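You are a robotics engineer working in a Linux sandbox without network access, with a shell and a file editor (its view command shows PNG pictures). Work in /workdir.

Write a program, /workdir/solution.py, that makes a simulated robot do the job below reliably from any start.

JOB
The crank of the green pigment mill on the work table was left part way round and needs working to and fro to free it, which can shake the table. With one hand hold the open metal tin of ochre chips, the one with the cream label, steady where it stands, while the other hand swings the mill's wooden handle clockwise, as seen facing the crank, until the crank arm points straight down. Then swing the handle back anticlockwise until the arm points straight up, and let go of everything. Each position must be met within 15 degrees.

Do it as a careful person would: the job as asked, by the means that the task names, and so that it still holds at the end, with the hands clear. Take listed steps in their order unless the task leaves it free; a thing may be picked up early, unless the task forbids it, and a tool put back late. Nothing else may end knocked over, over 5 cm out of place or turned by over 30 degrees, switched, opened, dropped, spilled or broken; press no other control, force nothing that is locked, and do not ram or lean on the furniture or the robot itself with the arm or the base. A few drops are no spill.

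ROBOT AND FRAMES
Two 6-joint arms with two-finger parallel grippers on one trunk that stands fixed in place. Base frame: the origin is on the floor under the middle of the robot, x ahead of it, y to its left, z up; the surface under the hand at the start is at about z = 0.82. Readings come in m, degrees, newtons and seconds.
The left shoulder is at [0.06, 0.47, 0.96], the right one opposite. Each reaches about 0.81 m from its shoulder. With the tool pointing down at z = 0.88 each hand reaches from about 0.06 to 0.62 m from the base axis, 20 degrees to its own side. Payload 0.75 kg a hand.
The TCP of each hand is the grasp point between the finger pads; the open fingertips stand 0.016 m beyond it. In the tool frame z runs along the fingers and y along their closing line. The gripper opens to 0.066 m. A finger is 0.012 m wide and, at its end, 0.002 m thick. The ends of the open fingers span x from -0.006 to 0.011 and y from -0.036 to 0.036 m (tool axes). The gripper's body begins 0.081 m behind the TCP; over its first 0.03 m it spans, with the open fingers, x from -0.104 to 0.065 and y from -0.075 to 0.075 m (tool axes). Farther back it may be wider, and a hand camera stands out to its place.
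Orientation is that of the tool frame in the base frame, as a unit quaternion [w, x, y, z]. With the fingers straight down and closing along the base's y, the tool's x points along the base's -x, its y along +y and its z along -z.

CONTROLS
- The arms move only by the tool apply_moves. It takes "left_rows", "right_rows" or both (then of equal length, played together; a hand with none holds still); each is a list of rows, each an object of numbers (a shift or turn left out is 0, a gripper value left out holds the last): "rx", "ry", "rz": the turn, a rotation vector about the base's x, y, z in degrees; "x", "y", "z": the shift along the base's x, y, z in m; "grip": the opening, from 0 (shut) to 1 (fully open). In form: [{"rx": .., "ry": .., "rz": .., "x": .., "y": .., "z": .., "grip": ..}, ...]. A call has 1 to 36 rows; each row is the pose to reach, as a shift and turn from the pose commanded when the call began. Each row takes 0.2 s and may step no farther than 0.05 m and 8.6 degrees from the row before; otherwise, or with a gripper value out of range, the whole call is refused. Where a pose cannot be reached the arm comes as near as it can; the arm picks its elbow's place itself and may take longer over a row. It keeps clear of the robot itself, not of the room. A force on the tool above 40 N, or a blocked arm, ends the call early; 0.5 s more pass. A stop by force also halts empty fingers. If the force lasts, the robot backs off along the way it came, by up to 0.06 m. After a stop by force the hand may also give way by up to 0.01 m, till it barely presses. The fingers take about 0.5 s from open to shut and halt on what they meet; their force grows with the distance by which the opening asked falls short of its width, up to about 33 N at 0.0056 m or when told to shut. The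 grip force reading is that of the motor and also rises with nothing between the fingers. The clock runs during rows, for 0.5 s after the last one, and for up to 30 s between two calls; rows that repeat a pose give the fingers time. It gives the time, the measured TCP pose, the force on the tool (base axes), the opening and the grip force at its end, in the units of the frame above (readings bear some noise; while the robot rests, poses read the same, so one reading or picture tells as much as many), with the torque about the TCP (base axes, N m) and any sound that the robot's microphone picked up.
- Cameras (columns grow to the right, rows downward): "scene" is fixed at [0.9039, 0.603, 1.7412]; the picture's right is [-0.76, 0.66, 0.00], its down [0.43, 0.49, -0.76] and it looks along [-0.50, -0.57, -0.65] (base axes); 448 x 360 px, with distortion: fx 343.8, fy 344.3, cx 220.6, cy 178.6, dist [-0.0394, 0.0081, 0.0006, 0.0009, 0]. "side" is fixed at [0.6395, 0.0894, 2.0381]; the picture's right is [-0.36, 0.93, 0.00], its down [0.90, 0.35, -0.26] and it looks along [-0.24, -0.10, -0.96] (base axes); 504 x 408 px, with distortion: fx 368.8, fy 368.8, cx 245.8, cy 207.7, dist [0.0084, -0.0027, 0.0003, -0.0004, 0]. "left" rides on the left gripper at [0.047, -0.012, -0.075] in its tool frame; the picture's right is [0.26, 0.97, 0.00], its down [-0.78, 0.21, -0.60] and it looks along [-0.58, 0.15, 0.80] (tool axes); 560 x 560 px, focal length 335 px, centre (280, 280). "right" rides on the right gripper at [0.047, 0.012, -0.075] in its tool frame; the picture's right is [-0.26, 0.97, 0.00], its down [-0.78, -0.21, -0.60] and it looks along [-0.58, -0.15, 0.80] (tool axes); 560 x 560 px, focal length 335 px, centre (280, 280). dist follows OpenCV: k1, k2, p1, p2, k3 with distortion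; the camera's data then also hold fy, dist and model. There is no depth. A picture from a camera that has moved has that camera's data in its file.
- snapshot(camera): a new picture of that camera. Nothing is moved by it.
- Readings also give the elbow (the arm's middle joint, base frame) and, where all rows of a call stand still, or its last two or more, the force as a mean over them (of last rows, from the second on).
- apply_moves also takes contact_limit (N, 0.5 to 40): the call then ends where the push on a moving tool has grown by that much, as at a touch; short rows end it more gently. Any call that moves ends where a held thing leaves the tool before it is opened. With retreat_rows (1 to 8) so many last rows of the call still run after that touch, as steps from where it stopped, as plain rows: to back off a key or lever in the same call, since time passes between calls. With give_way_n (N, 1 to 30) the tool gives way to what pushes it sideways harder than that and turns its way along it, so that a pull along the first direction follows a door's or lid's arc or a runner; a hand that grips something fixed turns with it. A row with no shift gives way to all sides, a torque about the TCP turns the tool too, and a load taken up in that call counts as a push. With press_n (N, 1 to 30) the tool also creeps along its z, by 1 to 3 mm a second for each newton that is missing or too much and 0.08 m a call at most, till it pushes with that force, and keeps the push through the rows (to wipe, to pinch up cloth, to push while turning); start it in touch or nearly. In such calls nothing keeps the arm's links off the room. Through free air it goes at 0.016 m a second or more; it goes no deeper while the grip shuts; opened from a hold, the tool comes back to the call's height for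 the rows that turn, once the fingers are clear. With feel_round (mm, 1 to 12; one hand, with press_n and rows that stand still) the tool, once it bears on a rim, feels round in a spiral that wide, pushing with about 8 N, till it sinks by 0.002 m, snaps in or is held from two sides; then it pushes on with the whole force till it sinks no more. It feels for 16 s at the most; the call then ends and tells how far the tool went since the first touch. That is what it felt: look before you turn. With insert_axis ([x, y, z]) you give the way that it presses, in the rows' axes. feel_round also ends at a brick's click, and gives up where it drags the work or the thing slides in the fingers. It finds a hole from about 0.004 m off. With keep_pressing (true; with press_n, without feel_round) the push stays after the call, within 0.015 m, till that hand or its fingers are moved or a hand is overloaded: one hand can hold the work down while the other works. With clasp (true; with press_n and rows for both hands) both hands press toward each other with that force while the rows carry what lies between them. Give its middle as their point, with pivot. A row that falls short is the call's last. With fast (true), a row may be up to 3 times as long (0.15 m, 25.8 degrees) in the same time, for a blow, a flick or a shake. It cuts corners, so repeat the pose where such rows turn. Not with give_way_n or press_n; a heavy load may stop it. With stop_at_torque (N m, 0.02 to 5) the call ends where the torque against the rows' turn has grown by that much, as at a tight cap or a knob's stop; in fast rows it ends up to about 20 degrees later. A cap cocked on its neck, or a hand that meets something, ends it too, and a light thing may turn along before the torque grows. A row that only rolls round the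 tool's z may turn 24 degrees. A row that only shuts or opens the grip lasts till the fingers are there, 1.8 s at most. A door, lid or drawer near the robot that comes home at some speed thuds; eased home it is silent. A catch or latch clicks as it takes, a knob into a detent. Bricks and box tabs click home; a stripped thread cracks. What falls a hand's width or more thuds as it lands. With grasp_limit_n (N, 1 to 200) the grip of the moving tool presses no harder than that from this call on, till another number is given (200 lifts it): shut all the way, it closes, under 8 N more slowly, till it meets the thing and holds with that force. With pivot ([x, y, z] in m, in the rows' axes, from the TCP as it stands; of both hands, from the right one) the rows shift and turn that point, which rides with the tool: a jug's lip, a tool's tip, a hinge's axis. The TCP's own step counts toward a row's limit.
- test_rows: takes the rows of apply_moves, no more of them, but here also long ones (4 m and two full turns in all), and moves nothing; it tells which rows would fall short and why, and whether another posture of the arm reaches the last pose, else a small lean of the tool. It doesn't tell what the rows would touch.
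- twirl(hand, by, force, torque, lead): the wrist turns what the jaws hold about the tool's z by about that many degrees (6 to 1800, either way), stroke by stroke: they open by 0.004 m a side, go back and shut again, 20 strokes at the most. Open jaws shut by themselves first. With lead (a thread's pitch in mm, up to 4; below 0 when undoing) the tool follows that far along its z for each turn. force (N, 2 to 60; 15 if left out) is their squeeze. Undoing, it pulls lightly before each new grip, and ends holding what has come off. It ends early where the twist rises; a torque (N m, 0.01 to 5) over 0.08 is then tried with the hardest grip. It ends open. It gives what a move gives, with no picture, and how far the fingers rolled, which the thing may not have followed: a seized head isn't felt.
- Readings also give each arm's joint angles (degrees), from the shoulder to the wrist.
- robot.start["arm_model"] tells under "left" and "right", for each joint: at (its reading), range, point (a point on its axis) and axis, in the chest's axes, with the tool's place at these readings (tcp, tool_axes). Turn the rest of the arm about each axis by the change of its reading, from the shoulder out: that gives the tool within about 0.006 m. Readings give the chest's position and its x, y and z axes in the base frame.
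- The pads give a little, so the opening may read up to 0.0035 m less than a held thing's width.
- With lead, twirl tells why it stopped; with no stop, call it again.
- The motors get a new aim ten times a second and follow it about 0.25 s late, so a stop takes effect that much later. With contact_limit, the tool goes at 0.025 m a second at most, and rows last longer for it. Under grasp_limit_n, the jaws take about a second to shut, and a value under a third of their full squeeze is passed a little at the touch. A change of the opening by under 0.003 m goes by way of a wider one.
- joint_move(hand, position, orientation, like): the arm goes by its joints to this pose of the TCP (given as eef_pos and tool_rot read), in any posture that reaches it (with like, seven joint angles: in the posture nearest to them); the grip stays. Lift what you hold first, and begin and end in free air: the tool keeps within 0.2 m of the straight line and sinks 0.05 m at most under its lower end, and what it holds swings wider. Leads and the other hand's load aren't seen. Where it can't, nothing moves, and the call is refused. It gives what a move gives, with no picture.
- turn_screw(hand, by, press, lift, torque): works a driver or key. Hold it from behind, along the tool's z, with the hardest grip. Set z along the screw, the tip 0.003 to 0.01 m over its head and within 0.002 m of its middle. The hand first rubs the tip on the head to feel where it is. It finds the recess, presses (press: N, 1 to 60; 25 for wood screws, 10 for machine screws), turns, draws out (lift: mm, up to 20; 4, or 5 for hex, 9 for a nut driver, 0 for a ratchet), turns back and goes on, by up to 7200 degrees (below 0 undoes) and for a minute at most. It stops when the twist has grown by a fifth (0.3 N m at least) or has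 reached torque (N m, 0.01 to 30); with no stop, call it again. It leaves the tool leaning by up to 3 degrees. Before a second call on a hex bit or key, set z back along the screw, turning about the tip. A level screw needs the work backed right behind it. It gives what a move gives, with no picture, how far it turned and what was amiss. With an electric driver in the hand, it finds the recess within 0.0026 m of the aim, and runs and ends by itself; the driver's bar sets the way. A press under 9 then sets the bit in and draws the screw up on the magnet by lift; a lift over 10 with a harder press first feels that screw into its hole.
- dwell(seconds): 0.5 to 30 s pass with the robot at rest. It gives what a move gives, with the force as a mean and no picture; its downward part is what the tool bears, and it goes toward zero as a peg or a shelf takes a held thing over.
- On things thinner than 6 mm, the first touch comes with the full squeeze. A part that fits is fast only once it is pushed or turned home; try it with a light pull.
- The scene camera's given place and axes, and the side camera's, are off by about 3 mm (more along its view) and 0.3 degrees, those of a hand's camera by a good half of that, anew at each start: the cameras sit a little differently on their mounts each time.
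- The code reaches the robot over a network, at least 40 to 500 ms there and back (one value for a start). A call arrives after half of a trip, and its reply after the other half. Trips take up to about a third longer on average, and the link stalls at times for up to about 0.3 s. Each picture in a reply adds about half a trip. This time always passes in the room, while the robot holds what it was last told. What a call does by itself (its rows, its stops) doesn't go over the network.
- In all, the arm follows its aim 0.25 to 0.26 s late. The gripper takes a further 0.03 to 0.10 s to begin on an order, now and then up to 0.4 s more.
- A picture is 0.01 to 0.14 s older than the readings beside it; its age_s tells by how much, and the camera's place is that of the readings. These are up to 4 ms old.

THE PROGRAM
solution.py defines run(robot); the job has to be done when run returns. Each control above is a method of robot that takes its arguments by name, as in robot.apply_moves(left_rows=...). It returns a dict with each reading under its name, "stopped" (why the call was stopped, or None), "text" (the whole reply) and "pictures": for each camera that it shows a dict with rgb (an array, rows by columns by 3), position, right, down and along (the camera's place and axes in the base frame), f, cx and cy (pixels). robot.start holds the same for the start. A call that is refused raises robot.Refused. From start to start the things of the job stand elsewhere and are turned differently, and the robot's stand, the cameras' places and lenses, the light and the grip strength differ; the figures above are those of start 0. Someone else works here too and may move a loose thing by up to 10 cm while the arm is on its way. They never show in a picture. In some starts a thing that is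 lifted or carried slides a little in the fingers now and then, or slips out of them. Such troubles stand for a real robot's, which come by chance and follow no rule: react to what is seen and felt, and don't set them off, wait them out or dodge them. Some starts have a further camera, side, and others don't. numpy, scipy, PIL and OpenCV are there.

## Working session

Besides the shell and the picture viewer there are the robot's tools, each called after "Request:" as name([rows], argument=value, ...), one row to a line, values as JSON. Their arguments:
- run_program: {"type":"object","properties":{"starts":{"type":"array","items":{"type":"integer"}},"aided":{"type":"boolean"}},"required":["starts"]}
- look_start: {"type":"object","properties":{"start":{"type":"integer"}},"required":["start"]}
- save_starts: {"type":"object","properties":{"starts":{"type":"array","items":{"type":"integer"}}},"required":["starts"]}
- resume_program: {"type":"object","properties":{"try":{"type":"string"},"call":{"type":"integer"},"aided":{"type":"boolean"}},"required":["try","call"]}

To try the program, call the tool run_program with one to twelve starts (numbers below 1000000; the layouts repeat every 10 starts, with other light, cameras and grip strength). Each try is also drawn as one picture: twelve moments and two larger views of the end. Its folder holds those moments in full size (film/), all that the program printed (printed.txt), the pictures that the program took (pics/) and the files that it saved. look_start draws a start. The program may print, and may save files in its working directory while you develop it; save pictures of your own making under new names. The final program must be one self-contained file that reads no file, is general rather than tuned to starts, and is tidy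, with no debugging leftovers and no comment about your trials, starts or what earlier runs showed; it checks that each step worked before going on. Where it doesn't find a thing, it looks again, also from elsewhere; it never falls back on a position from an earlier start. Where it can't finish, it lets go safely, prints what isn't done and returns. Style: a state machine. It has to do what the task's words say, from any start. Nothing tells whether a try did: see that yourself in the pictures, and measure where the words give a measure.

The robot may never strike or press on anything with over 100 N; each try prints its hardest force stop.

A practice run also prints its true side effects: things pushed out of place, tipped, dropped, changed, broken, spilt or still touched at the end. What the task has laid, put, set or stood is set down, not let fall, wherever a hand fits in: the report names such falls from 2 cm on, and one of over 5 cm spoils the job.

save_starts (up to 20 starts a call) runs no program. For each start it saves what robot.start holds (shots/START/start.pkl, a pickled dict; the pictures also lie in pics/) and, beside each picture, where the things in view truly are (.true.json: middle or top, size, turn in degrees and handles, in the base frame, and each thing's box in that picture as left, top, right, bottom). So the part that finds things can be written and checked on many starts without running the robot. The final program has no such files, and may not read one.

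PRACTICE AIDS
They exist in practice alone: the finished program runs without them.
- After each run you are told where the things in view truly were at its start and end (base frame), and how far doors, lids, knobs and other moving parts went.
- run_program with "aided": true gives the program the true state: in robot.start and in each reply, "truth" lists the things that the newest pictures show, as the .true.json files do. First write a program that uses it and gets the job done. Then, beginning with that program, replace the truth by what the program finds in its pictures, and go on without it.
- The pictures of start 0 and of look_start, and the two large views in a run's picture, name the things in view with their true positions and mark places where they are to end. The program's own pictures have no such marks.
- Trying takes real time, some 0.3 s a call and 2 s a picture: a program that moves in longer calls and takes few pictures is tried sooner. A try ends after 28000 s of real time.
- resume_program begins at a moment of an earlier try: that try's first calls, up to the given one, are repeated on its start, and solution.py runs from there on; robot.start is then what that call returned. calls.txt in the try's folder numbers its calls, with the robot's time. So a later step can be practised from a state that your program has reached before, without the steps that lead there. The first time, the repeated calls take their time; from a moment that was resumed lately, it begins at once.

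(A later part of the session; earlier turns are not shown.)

View /workdir/pics/m_scene_0.png

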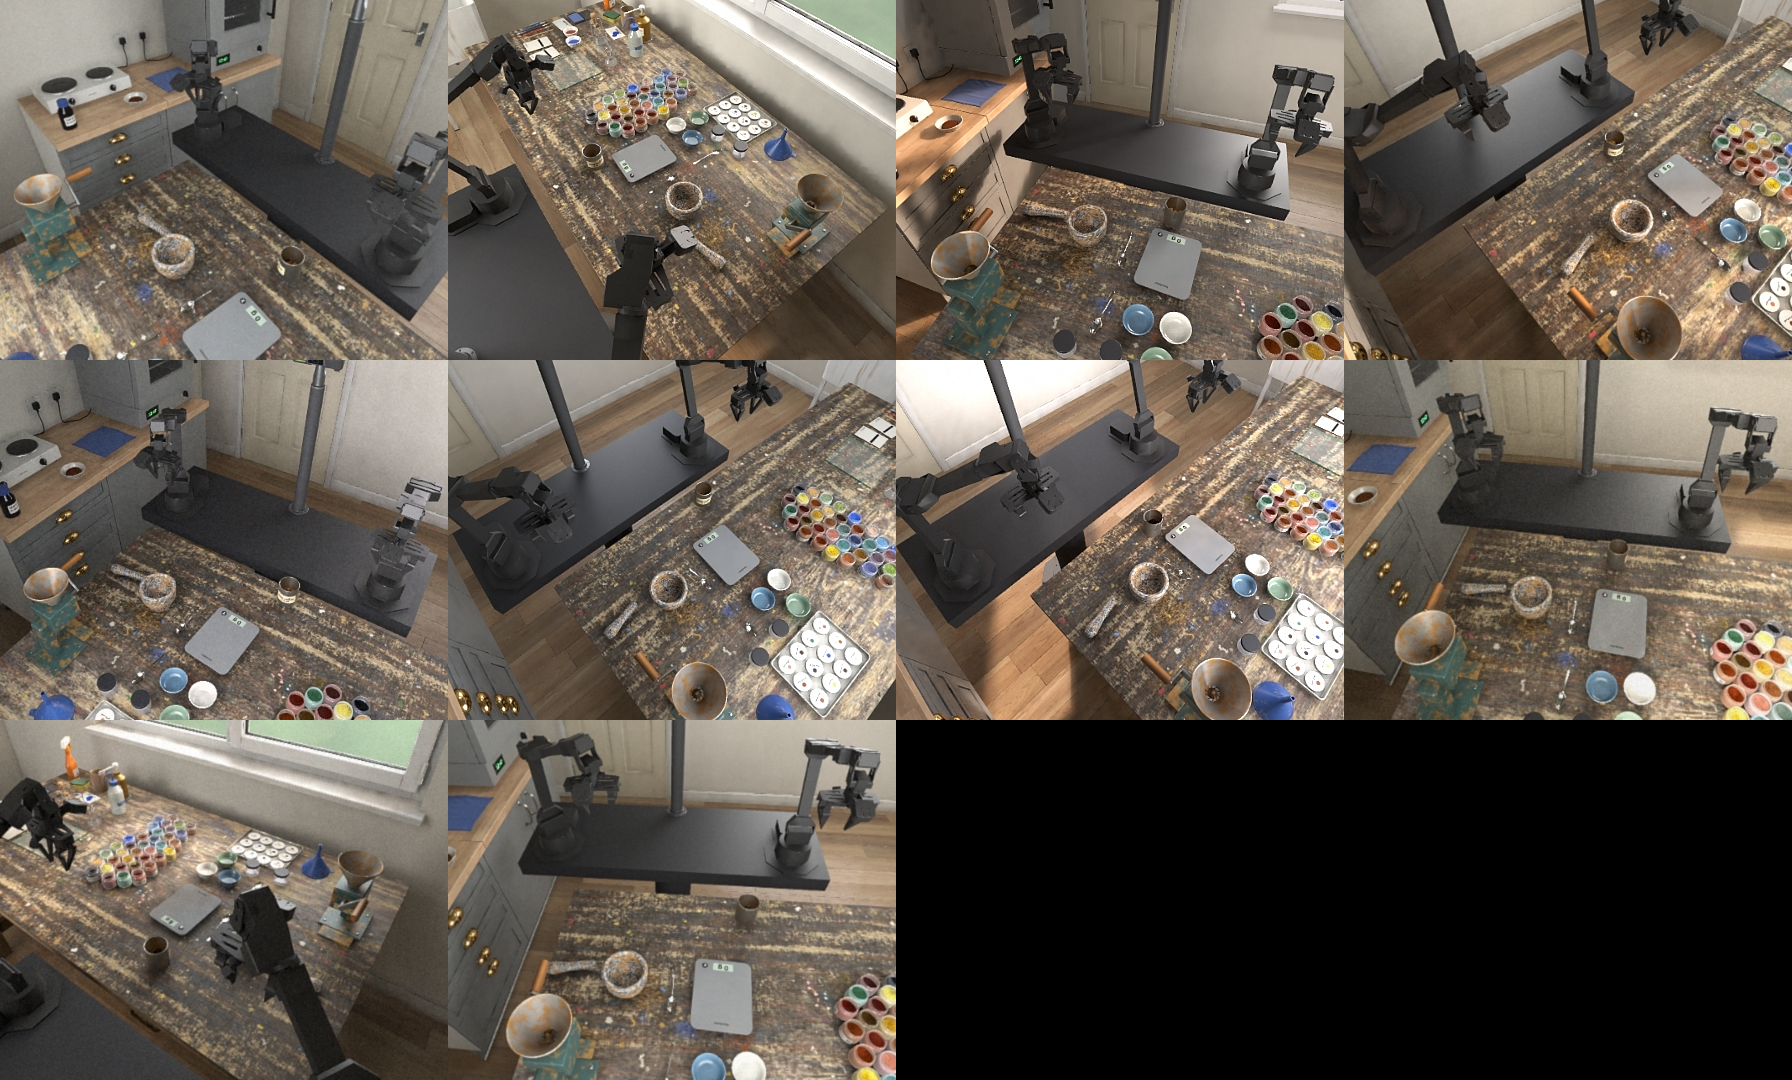

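View /workdir/pics/m_right_0.png

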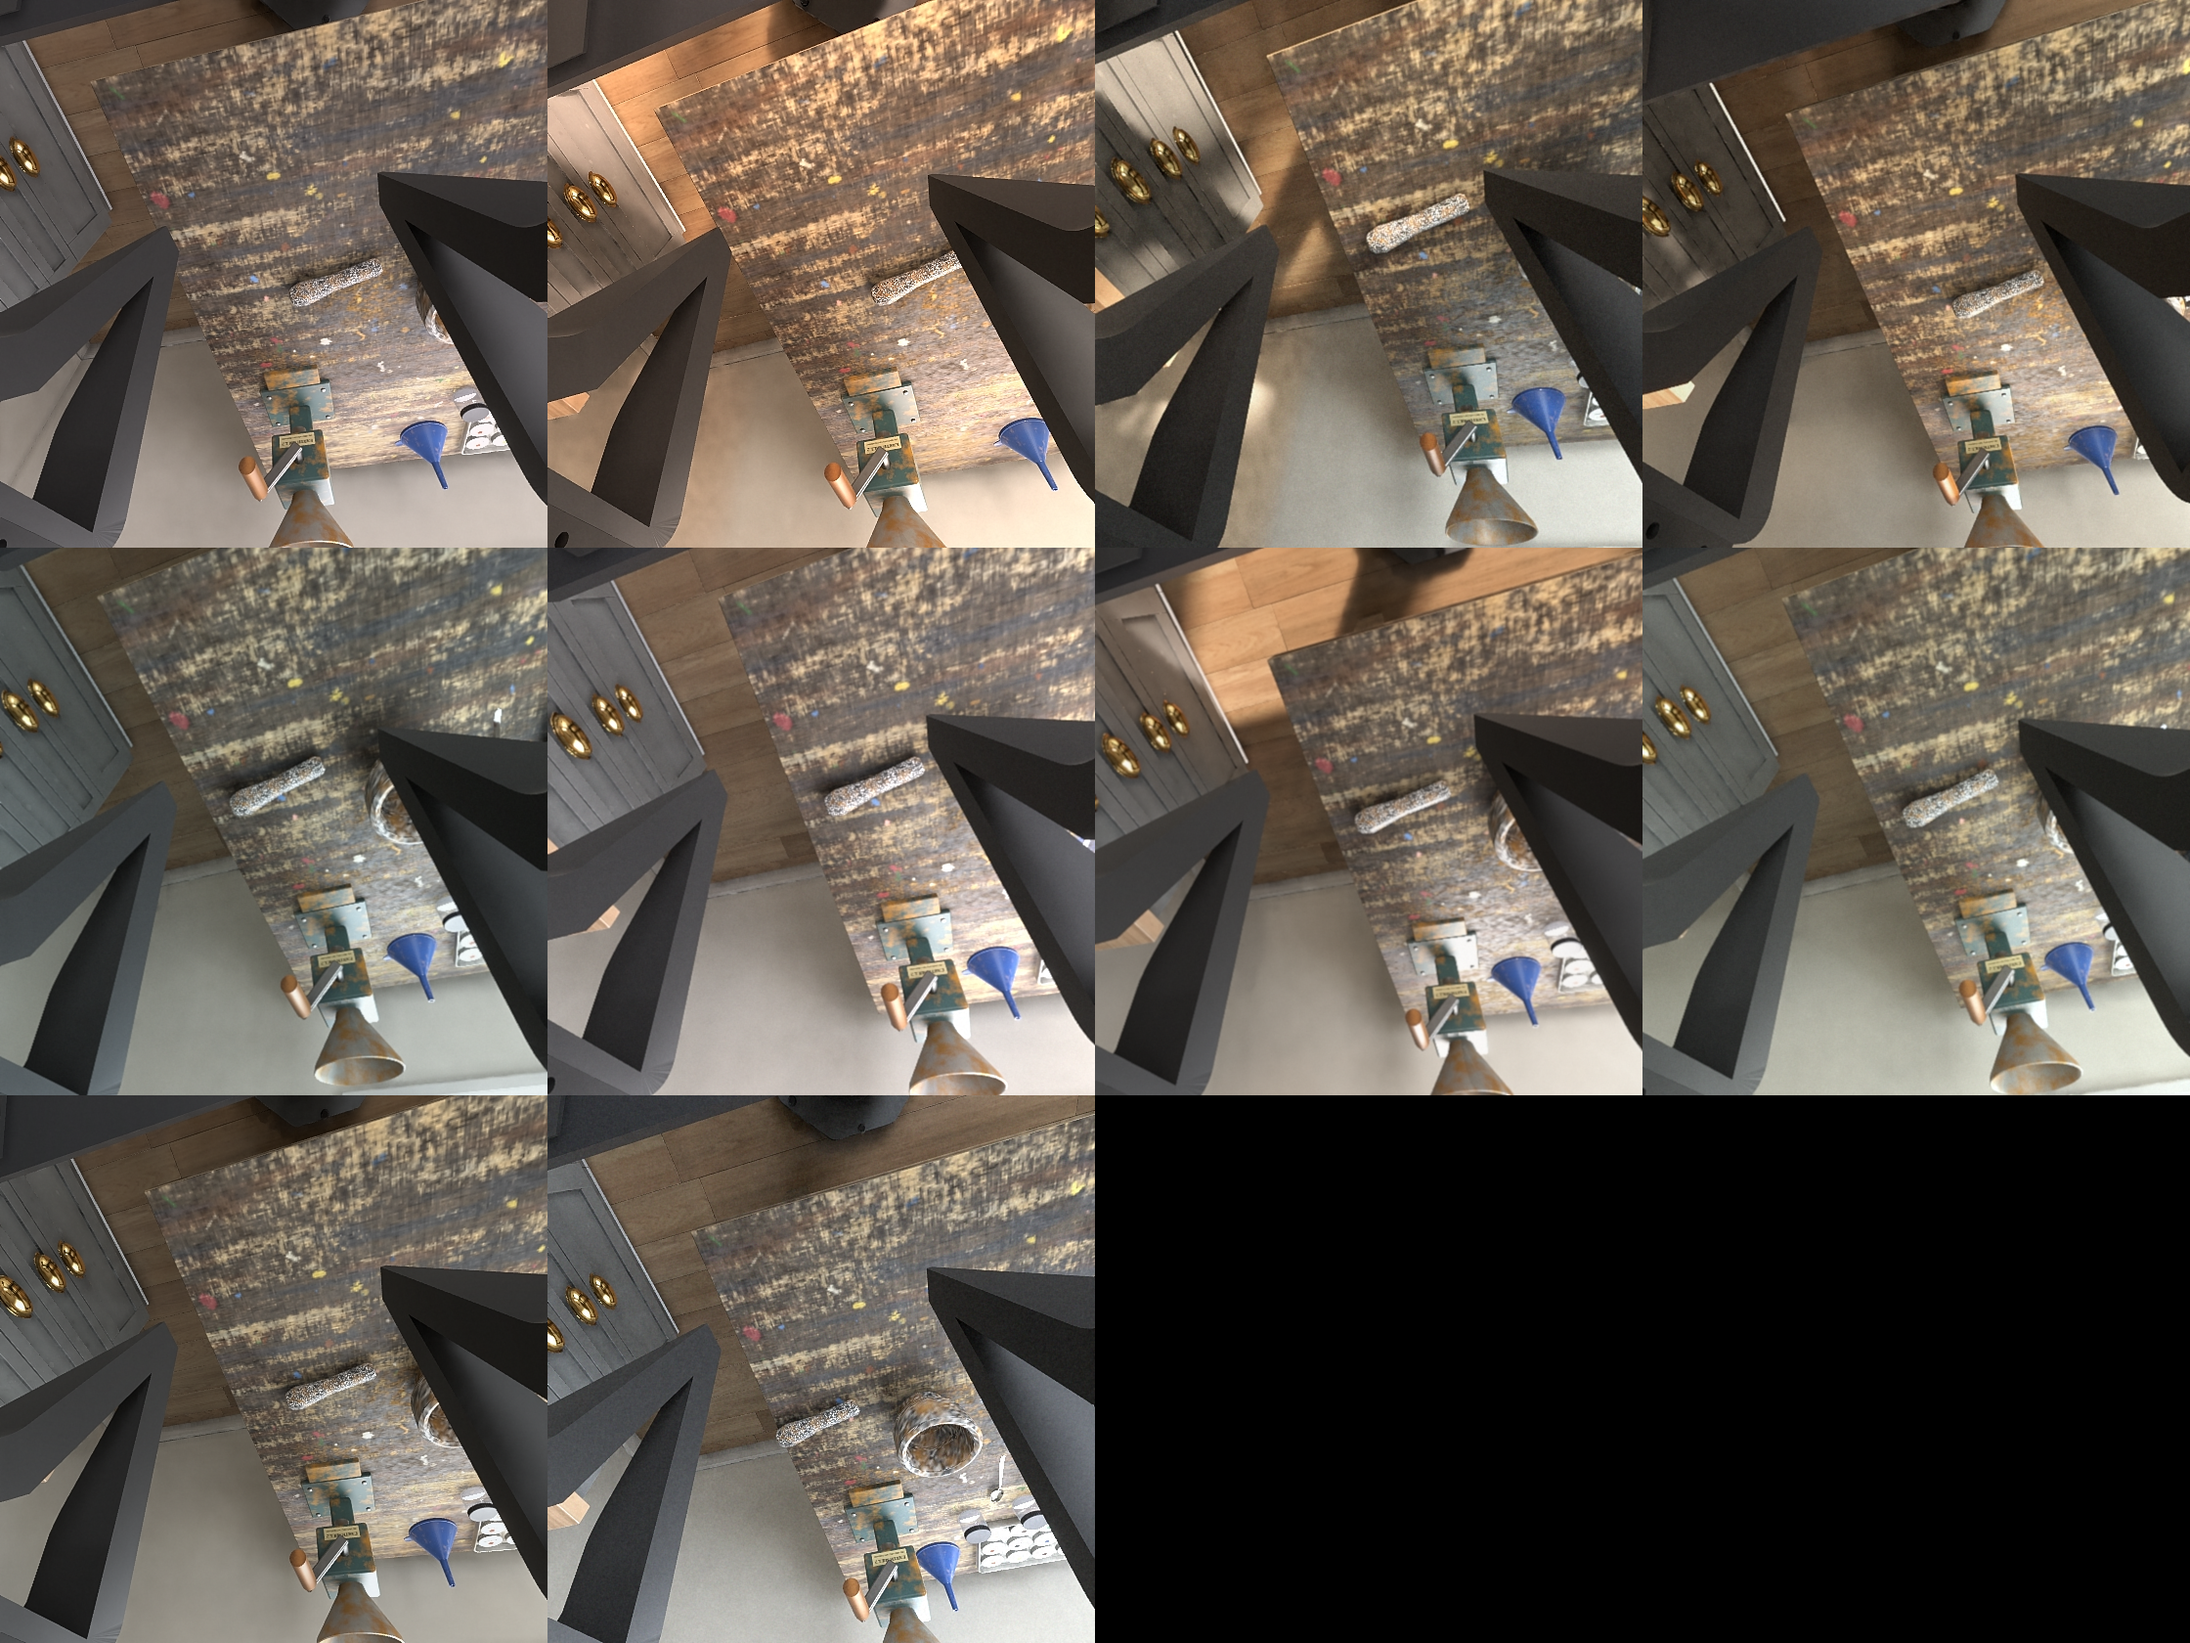

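View /workdir/pics/m_left_0.png

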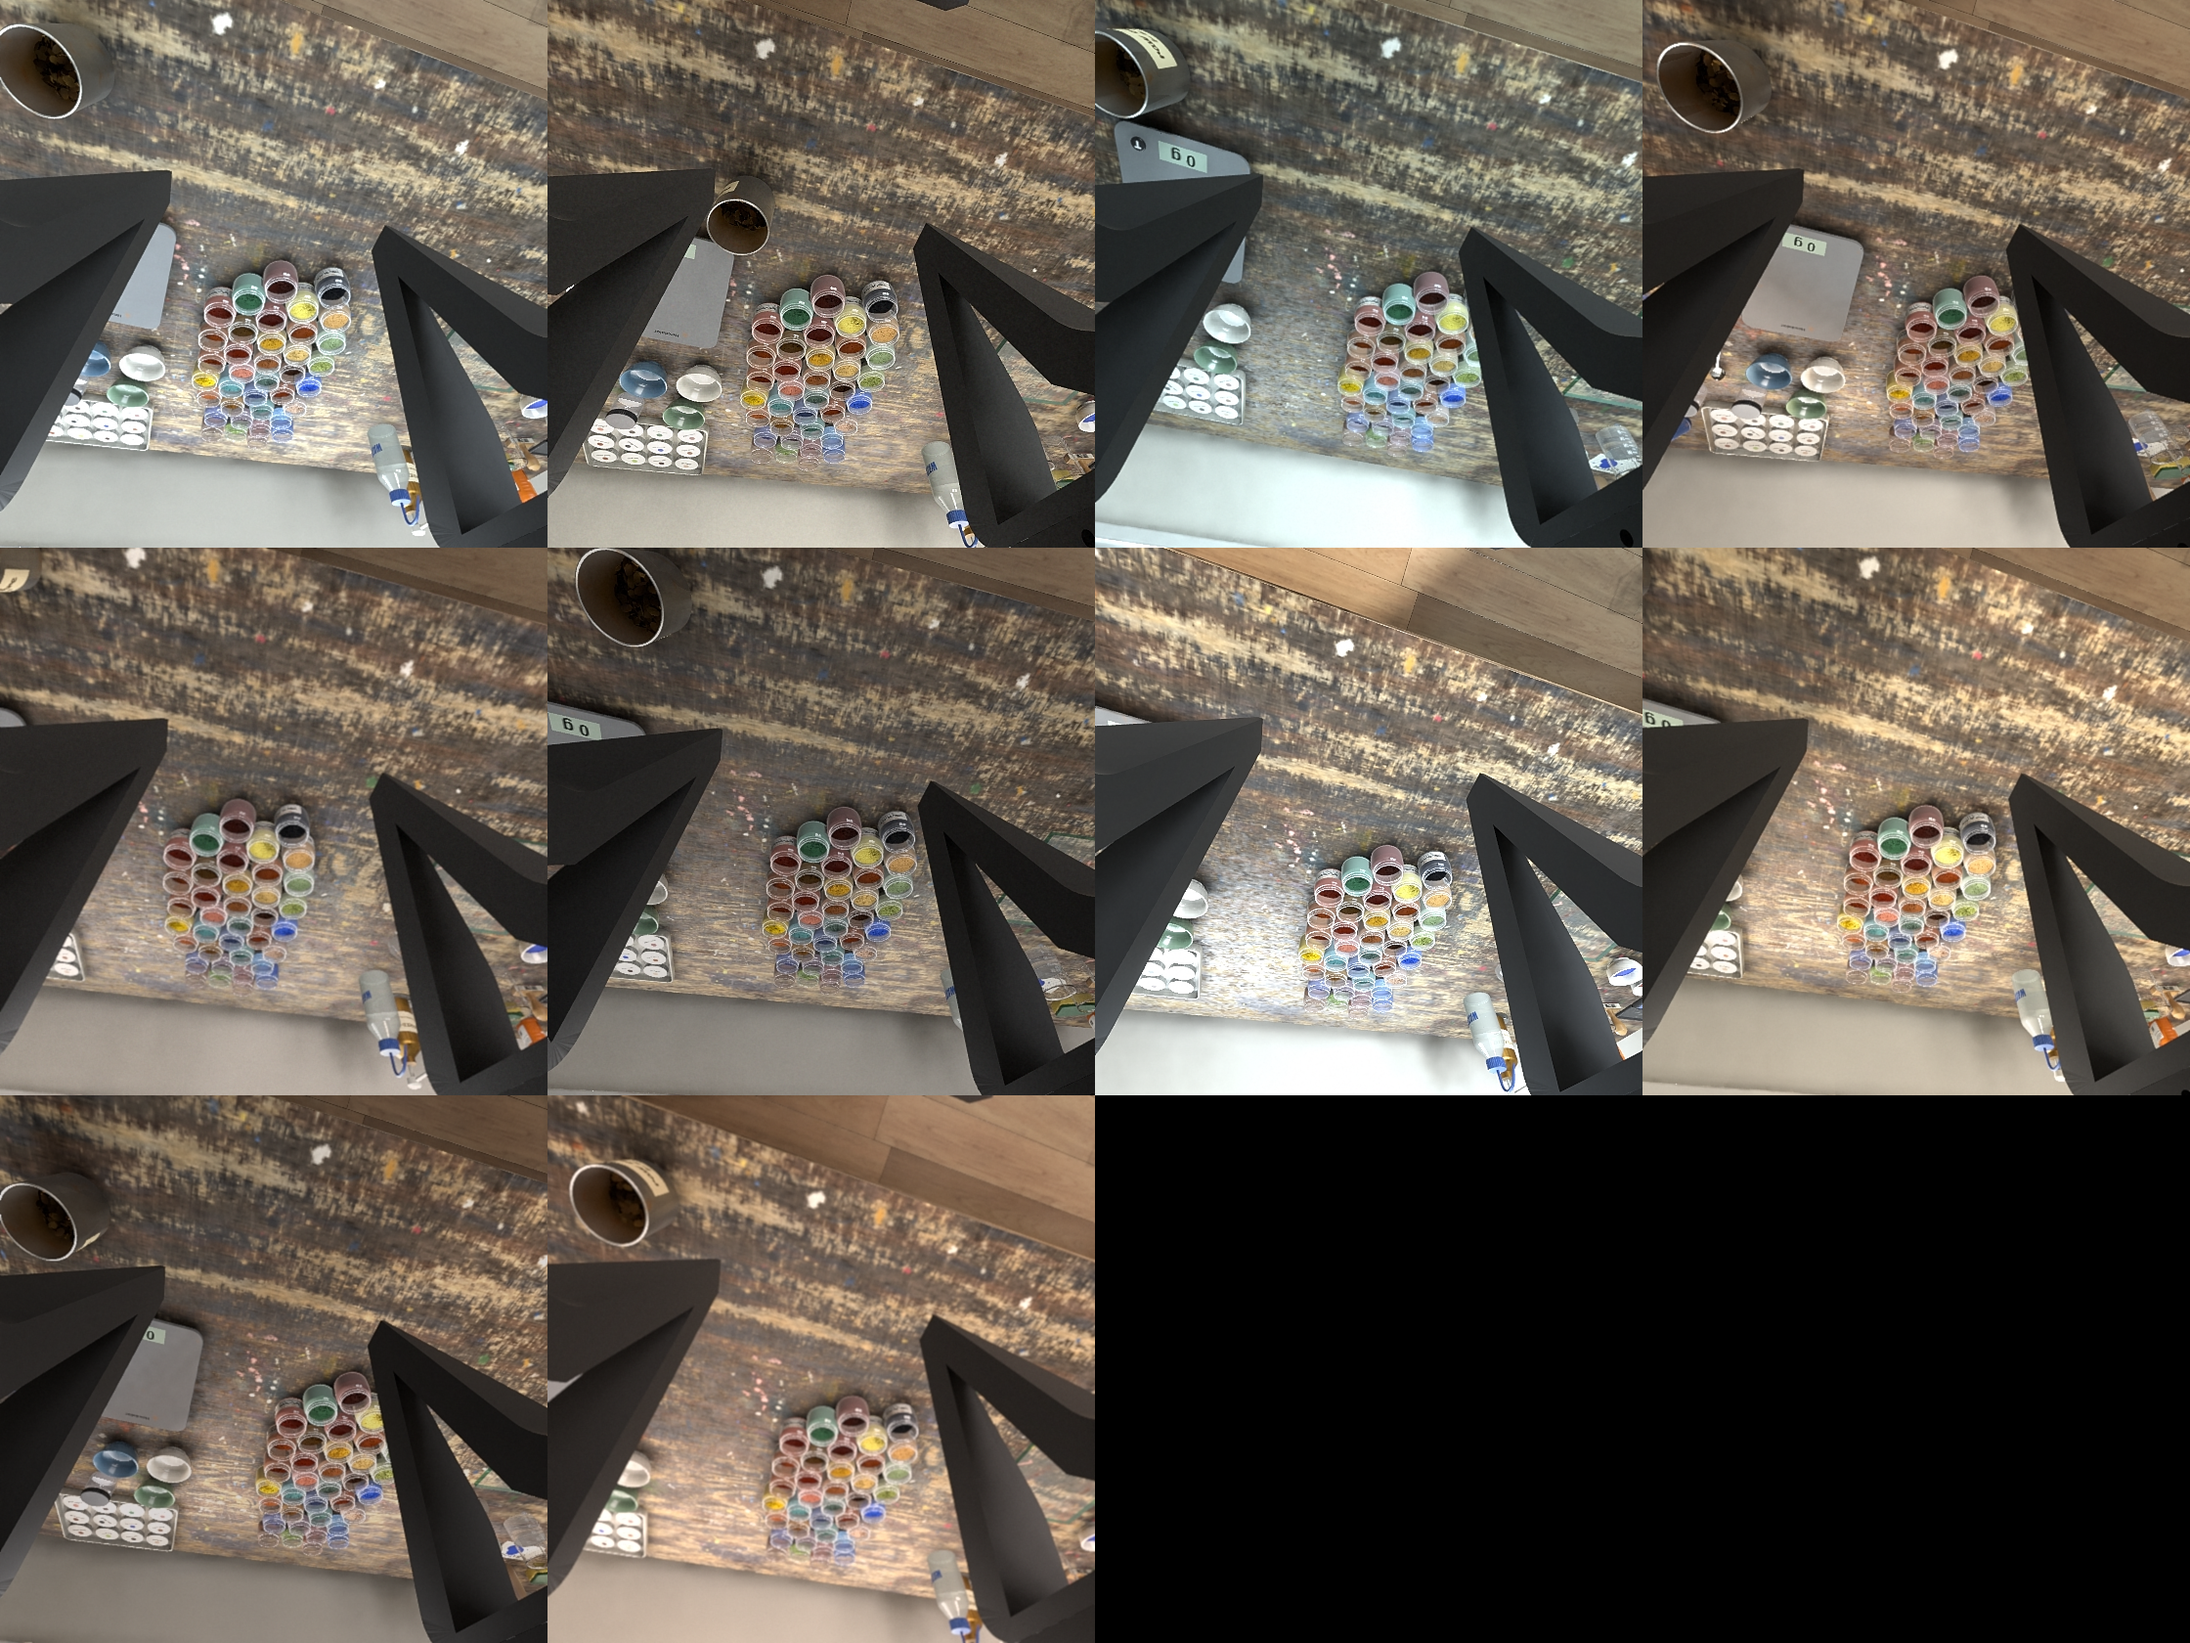

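```bash
cd /workdir; mkdir -p dev; cat > dev/base.py <<'E'
import pickle, time
import numpy as np, cv2
from scipy.spatial.transform import Rotation as Rot

def unit(v):
    v=np.asarray(v,float); return v/np.linalg.norm(v)
def frame(z,y):
    z=unit(z); y=unit(np.asarray(y,float)-z*np.dot(y,z)); return np.column_stack([np.cross(y,z),y,z])
class Rig:
    def __init__(s,robot):
        s.r=robot; s.last=dict(robot.start); s.log=[]
    def upd(s,rep):
        s.last.update(rep); return rep
    def pose(s,h):
        q=s.last[h+'_tool_rot']; return np.array(s.last[h+'_eef_pos']),Rot.from_quat([q[1],q[2],q[3],q[0]]).as_matrix()
    def show(s,h,tag=''):
        L=s.last
        print(tag,h,'t',L['time_s'],'p',L[h+'_eef_pos'],'F',L[h+'_wrist_force'],'M',L[h+'_moment'],'op',L[h+'_opening'],L[h+'_gripper_force'],'q',L[h+'_joint angles'],L['stopped'])
    def go(s,h,p,R=None,grip=None,step=0.03,ang=8,**kw):
        p0,R0=s.pose(h)
        if R is None: R=R0
        d=np.asarray(p)-p0; rv=Rot.from_matrix(R@R0.T).as_rotvec(degrees=True)
        n=int(max(1,np.ceil(np.linalg.norm(d)/step),np.ceil(np.linalg.norm(rv)/ang)))
        rows=[]
        for i in range(1,n+1):
            r=dict(zip(['x','y','z','rx','ry','rz'],map(float,np.r_[d,rv]*i/n)))
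            if grip is not None: r['grip']=grip
            rows.append(r)
        rep=s.upd(s.r.apply_moves(**{h+'_rows':rows},**kw))
        p1,R1=s.pose(h)
        s.show(h,'go'); print('    err mm',np.round((p1-p)*1000,1),'deg',np.round(Rot.from_matrix(R1@R.T).as_rotvec(degrees=True),1), list(rep.get('pictures',{})))
        return rep
    def snap(s,c,tag=''):
        rep=s.r.snapshot(camera=c); s.upd(rep)
        s.log.append(dict(tag=tag,cam=c,pic=rep['pictures'][c],read={k:v for k,v in s.last.items() if k not in('pictures','arm_model')}))
        return rep['pictures'][c]
    def truth(s,name):
        t=s.last['truth']
        t=t['things'] if isinstance(t,dict) else t
        return [x for x in t if x['name']==name][0]
    def save(s):
        pickle.dump(s.log,open('log.pkl','wb'))
E
cat > dev/ex1.py <<'E'
def run(robot):
    g=Rig(robot)
    print(robot.start['truth'])
    tin=np.array(g.truth('ochre tin')['centre']); m=g.truth('mill crank'); piv=np.array(m['pivot']); H=np.array(m['handles'][0])
    def pitch(a): a=np.radians(a); return frame([np.cos(a),0,-np.sin(a)],[0,1,0])
    rep=g.go('right',piv+[-0.30,-0.02,0.08],pitch(45)); print(rep['text'])
    g.snap('right'); print(g.last['text'])
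    g.go('right',piv+[-0.2,-0.02,0.03],pitch(35)); g.snap('right')
    g.go('right',piv+[-0.15,0.04,0.03],Rot.from_euler('z',-10,degrees=True).as_matrix()@pitch(35)); g.snap('right')
    g.go('right',piv+[-0.2,-0.02,0.03],pitch(35))
    g.go('right',piv+[-0.17,-0.16,0.03],Rot.from_euler('z',50,degrees=True).as_matrix()@pitch(35)); g.snap('right')
    g.go('right',piv+[-0.2,-0.05,0.16],pitch(70)); g.snap('right')
    D=frame([0,0,-1],[0,1,0])
    g.go('left',tin+[-0.08,0,0.25],D); g.snap('left')
    g.go('left',tin+[-0.04,0,0.15],D); g.snap('left')
    g.go('left',tin+[0,0.035,0.10],D); g.snap('left')
    g.go('left',tin+[0,0.035,0.075],D,grip=0.6); g.snap('left')
    g.snap('scene'); g.snap('side')
    g.save()
E
cat dev/base.py dev/ex1.py > solution.py
```

```text
(no output)
```

Request:
run_program(starts=[0], aided=true)

```text
start 0: the program ran to its end; ended at 17 s after 21 calls; force stops 0; side effects: none; picture: runs/002_start0/film.png
truly, at the start (base frame, m): ochre tin middle [0.343, 0.271, 0.862], turned 39.0 degrees; mill crank middle [0.726, -0.3, 1.032], turned to 45.0 degrees (shut 0.0, open 360.0); pigment jar middle [0.56, 0.563, 0.843], turned 85.0 degrees; pestle middle [0.56, -0.154, 0.839], turned -78.0 degrees
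truly, at the end (base frame, m): ochre tin middle [0.343, 0.271, 0.862], turned 39.0 degrees; mill crank middle [0.726, -0.3, 1.032], turned to 45.0 degrees (shut 0.0, open 360.0); kitchen scale tare button middle [0.526, 0.256, 0.839], slid to -0.0 (shut 0.0, open 0.002); kitchen scale middle [0.615, 0.306, 0.829], turned -93.0 degrees; teaspoon middle [0.61, 0.161, 0.827], turned 2.0 degrees; pigment jar middle [0.598, 0.521, 0.843], turned 170.0 degrees; pestle middle [0.56, -0.154, 0.839], turned -78.0 degrees; pigment jar middle [0.56, 0.563, 0.843], turned 85.0 degrees; pigment jar middle [0.638, 0.482, 0.843], turned -50.0 degrees; mortar middle [0.6, 0.026, 0.865], turned -90.0 degrees; pigment jar middle [0.63, 0.567, 0.843], turned -110.0 degrees; pigment jar middle [0.594, 0.61, 0.843], turned -70.0 degrees; pigment jar middle [0.671, 0.528, 0.843], turned -70.0 degrees; pigment jar middle [0.702, 0.482, 0.843], turned 10.0 degrees; pigment jar middle [0.551, 0.648, 0.843], turned -35.0 degrees; pigment jar middle [0.685, 0.583, 0.843], turned -150.0 degrees
truly, parts that move: mill crank turns from 0 (shut) to 360 (open) degrees: 45 at the start, 45 to 45 on the way, 45 at the end; kitchen scale tare button slides from 0 (shut) to 2 (open) mm: -0 at the start, -0 to -0 on the way, -0 at the end
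04, 0.0, 1.0, 0.001]
left_wrist_force: [2.2, 0.4, 2.7]
left_moment: [-0.07, 0.01, -0.03]
left_opening: 0.066
left_gripper_force: 0.1
left_joint angles: [0.1, -18.3, 0.0, 87.2, -0.1, 111.6, 0.1]
left_elbow: [0.0218, 0.4699, 1.264]
right_eef_pos: [0.4783, -0.2795, 1.0749]
right_tool_rot: [0.381, -0.001, 0.925, 0.004]
right_wrist_force: [1.2, 0.8, 5.6]
right_moment: [-0.08, 0.29, -0.18]
right_opening: 0.066
right_gripper_force: 0.0
right_joint angles: [34.2, -3.9, 0.0, 102.8, -32.4, 46.3, 49.3]
right_elbow: [0.0919, -0.4479, 1.263]
right joints allow a turn about the tool's z of: [120.0, -220.0]
chest position: [0.0001, -0.0001, 0.96]
chest axes: [[1.0, 0.0, 0.0], [0.0, 1.0, 0.0], [0.0, 0.0, 1.0]]
taken
go right t 3.6 p [0.5821, -0.2826, 1.0152] F [-11.8, -5.1, 0.5] M [-0.13, 0.25, -0.3] op 0.066 0.0 q [27.5, 13.0, 0.0, 98.1, -52.9, 28.1, 65.9] None
    err mm [-0.9 -2.6 -6.8] deg [-0.4  0.5  0.2] []
go right t 4.9 p [0.6346, -0.2224, 1.0219] F [-13.4, -8.8, -3.2] M [0.03, -0.17, 0.23] op 0.066 0.0 q [33.9, 29.9, 0.0, 70.8, -52.2, 46.4, 69.6] None
    err mm [ 1.6 -2.4 -0.1] deg [-0.5 -0.6  0.2] []
go right t 6.1 p [0.5872, -0.2759, 1.0085] F [12.0, 8.2, -1.2] M [-0.25, 0.05, -0.24] op 0.066 0.1 q [28.2, 15.1, 0.0, 95.8, -51.7, 29.7, 65.6] None
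    err mm [  4.2   4.1 -13.5] deg [-0.2  1.5 -0.6] []
go right t 8.3 p [0.6106, -0.4213, 1.0374] F [-14.4, 2.6, -2.5] M [-0.23, -0.08, -0.18] op 0.066 0.1 q [-10.3, 20.9, 0.0, 82.8, 58.6, 58.9, -83.9] None
    err mm [-2.4 -1.3 15.4] deg [2.1 0.6 0.1] []
go right t 10.5 p [0.5873, -0.3157, 1.1481] F [-12.1, -4.3, -5.7] M [0.12, -0.27, 0.09] op 0.066 0.1 q [18.3, 38.0, 0.0, 16.6, -5.5, 103.8, 12.6] None
    err mm [ 4.3 -5.7 -3.9] deg [ 0.3 -2.   3.3] []
go left t 12.8 p [0.262, 0.2756, 1.1131] F [-7.0, 7.4, -6.5] M [0.23, 0.39, -0.04] op 0.066 0.2 q [44.2, -13.8, 0.0, 94.8, -0.4, 99.7, 44.3] None
    err mm [-1.   4.6  1.1] deg [0.7 0.1 0.2] []
go left t 14.2 p [0.3032, 0.267, 1.0155] F [0.2, -2.4, 7.3] M [0.35, 0.2, 0.01] op 0.066 0.0 q [39.9, -7.8, 0.0, 107.4, 0.0, 79.6, 39.7] None
    err mm [ 0.2 -4.   3.5] deg [-0.5 -0.6 -0.1] []
go left t 15.4 p [0.3427, 0.3037, 0.9621] F [1.9, -1.2, 7.1] M [0.16, 0.33, 0.03] op 0.066 0.1 q [30.4, -2.7, 0.0, 112.3, 0.1, 70.4, 30.3] None
    err mm [-0.3 -2.3  0.1] deg [-0.1  0.   0. ] []
go left t 16.3 p [0.3436, 0.3075, 0.9364] F [1.4, -2.0, 6.1] M [0.21, 0.34, 0.0] op 0.04 0.1 q [29.8, -1.1, 0.0, 115.7, 0.1, 65.3, 29.7] None
    err mm [ 0.6  1.5 -0.6] deg [-0.1 -0.1  0. ] []
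```

```bash
cd /workdir; ls -R runs/002_start0 | head -60; head -c 1500 runs/002_start0/printed.txt; cat runs/002_start0/calls.txt | cut -c1-150 | head; cat > dev/mont.py <<'E'
import sys,glob
from PIL import Image
def mont(ims,out,cols=4,scale=1.0):
    ims=[Image.fromarray(i) if not isinstance(i,Image.Image) else i for i in ims]
    if scale!=1: ims=[i.resize((int(i.width*scale),int(i.height*scale)),Image.LANCZOS) for i in ims]
    w=max(i.width for i in ims);h=max(i.height for i in ims)
    cols=min(cols,len(ims))
    M=Image.new('RGB',(w*cols,h*((len(ims)+cols-1)//cols)))
    for i,im in enumerate(ims): M.paste(im,((i%cols)*w,(i//cols)*h))
    M.save(out)
if __name__=='__main__':
    mont([Image.open(f) for f in sys.argv[4:]],sys.argv[1],int(sys.argv[2]),float(sys.argv[3]))
E
cd dev; python3 -c "
import pickle;from mont import *
L=pickle.load(open('../runs/002_start0/log.pkl','rb'))
mont([l['pic']['rgb'] for l in L[:9]],'../pics/a.png',3)
"
```

```text
runs/002_start0:
calls.txt
film
film.png
log.pkl
pics
printed.txt
solution.py

runs/002_start0/film:
00_0s.png
01_0s.png
02_6s.png
03_6s.png
04_6s.png
05_13s.png
06_13s.png
07_16s.png
08_16s.png
09_16s.png
10_17s.png
11_17s.png

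runs/002_start0/pics:
000_left.json
000_left.png
000_right.json
000_right.png
000_scene.json
000_scene.png
000_side.json
000_side.png
002_right.json
002_right.png
004_right.json
004_right.png
006_right.json
006_right.png
010_right.json
010_right.png
012_right.json
012_right.png
015_left.json
015_left.png
017_left.json
017_left.png
019_left.json
019_left.png
021_left.json
021_left.png
022_scene.json
022_scene.png
023_side.json
023_side.png
[{'name': 'ochre tin', 'centre': [0.343, 0.271, 0.862], 'size': [0.072, 0.072, 0.085], 'yaw': 39.0, 'tilt': 0, 'foot_top_z': [0.82, 0.905]}, {'name': 'mill crank', 'centre': [0.726, -0.3, 1.032], 'handles': [[0.703, -0.315, 1.047]], 'moves': 'turns', 'axis': [1.0, 0.0, 0.0], 'pivot': [0.783, -0.26, 0.992], 'now': 45.0, 'shut_open': [0.0, 360.0]}, {'name': 'pigment jar', 'centre': [0.56, 0.563, 0.843], 'size': [0.055, 0.055, 0.047], 'yaw': 85.0, 'tilt': 0, 'foot_top_z': [0.82, 0.867]}, {'name': 'pestle', 'centre': [0.56, -0.154, 0.839], 'size': [0.151, 0.039, 0.039], 'yaw': -78.0, 'tilt': 0, 'foot_top_z': [0.82, 0.859], 'handles': [[0.554, -0.125, 0.836]]}]
go right t 2.2 p [0.4783, -0.2795, 1.0749] F [1.2, 0.8, 5.6] M [-0.08, 0.29, -0.18] op 0.066 0.0 q [34.2, -3.9, 0.0, 102.8, -32.4, 46.3, 49.3] None
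    err mm [-4.7  0.5  2.9] deg [0.4 0.2 0.3] []
time_s: 2.2
left_eef_pos: [0.3006, 0.4696, 1.1721]
left_tool_rot: [-0.004, 0.0, 1.0, 0.001]
left_wrist_force: [2.2, 0.4, 2.7]
left_moment: [-0.07, 0.01, -0.03]
left_opening: 0.066
left_gripper_force: 0.1
left_joint angles: [0.1, -18.3, 0.0, 87.2, -0.1, 111.6, 0.1]
left_elbow: [0.0218, 0.4699, 1.264]
right_eef_pos: [0.4783, -0.2795, 1.0749]
right_tool_rot: [0.381, -0.001, 0.925, 0.004]
right_wrist_force: [1.2, 0.8, 5.6]
right_moment: [-0.08, 0.29, -0.18]
right_opening: 0.066
right_gripper_force: 0.0
right_joint angles: [34.2, -3.9, 0.0, 102.8, -32.4, 46.3, 49.3]
right_elbow: [0.0919, -0.4479, 1.263]
right joints allow a turn about 1 2.2 s apply_moves
2 2.2 s snapshot
3 3.6 s apply_moves
4 3.7 s snapshot
5 4.9 s apply_moves
6 4.9 s snapshot
7 6.1 s apply_moves
8 8.3 s apply_moves
9 8.3 s snapshot
10 10.5 s apply_moves
```

View /workdir/pics/a.png

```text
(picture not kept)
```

```bash
cd /workdir/dev; cat > geo.py <<'E'
import numpy as np, cv2, pickle
from mont import *
def proj(pic,P):
    P=np.atleast_2d(P)-np.asarray(pic['position'])
    z=P@pic['along']; x=P@pic['right']/z; y=P@pic['down']/z
    if 'dist' in pic:
        k1,k2,p1,p2,k3=pic['dist']; r2=x*x+y*y; g=1+k1*r2+k2*r2*r2+k3*r2**3
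        x,y=x*g+2*p1*x*y+p2*(r2+2*x*x), y*g+p1*(r2+2*y*y)+2*p2*x*y
    return np.c_[pic['f']*x+pic['cx'],pic.get('fy',pic['f'])*y+pic['cy']]
def crop(rgb,x0,y0,w,h,s,grid=20):
    im=cv2.resize(np.ascontiguousarray(rgb[y0:y0+h,x0:x0+w]),None,fx=s,fy=s,interpolation=cv2.INTER_CUBIC)
    im=(255*(im/255.)**0.7).astype(np.uint8)
    for x in range((x0//grid+1)*grid,x0+w,grid):
        X=int((x-x0+.5)*s); cv2.line(im,(X,0),(X,8),(255,255,0)); cv2.putText(im,str(x),(X-12,20),0,0.4,(255,255,0))
        for y in range((y0//grid+1)*grid,y0+h,grid):
            Y=int((y-y0+.5)*s); cv2.circle(im,(X,Y),1,(0,255,255),-1)
    for y in range((y0//grid+1)*grid,y0+h,grid):
        Y=int((y-y0+.5)*s); cv2.putText(im,str(y),(0,Y+4),0,0.4,(255,255,0))
    return im
E
python3 -c "
from geo import *
L=pickle.load(open('../runs/002_start0/log.pkl','rb'))
ims=[]
for i,(x0,y0) in zip([1,2,3,4],[(215,160),(160,140),(170,120),(220,150)]):
    p=L[i]['pic']; im=crop(p['rgb'],x0,y0,210,210,4)
    for u in proj(p,np.array([[0.783,-0.26,0.992],[0.703,-0.315,1.047]])):
        cv2.circle(im,(int((u[0]-x0+.5)*4),int((u[1]-y0+.5)*4)),4,(255,0,255),-1)
    ims.append(im)
mont(ims,'../pics/a.png',2)
"
```

```text
(no output)
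```

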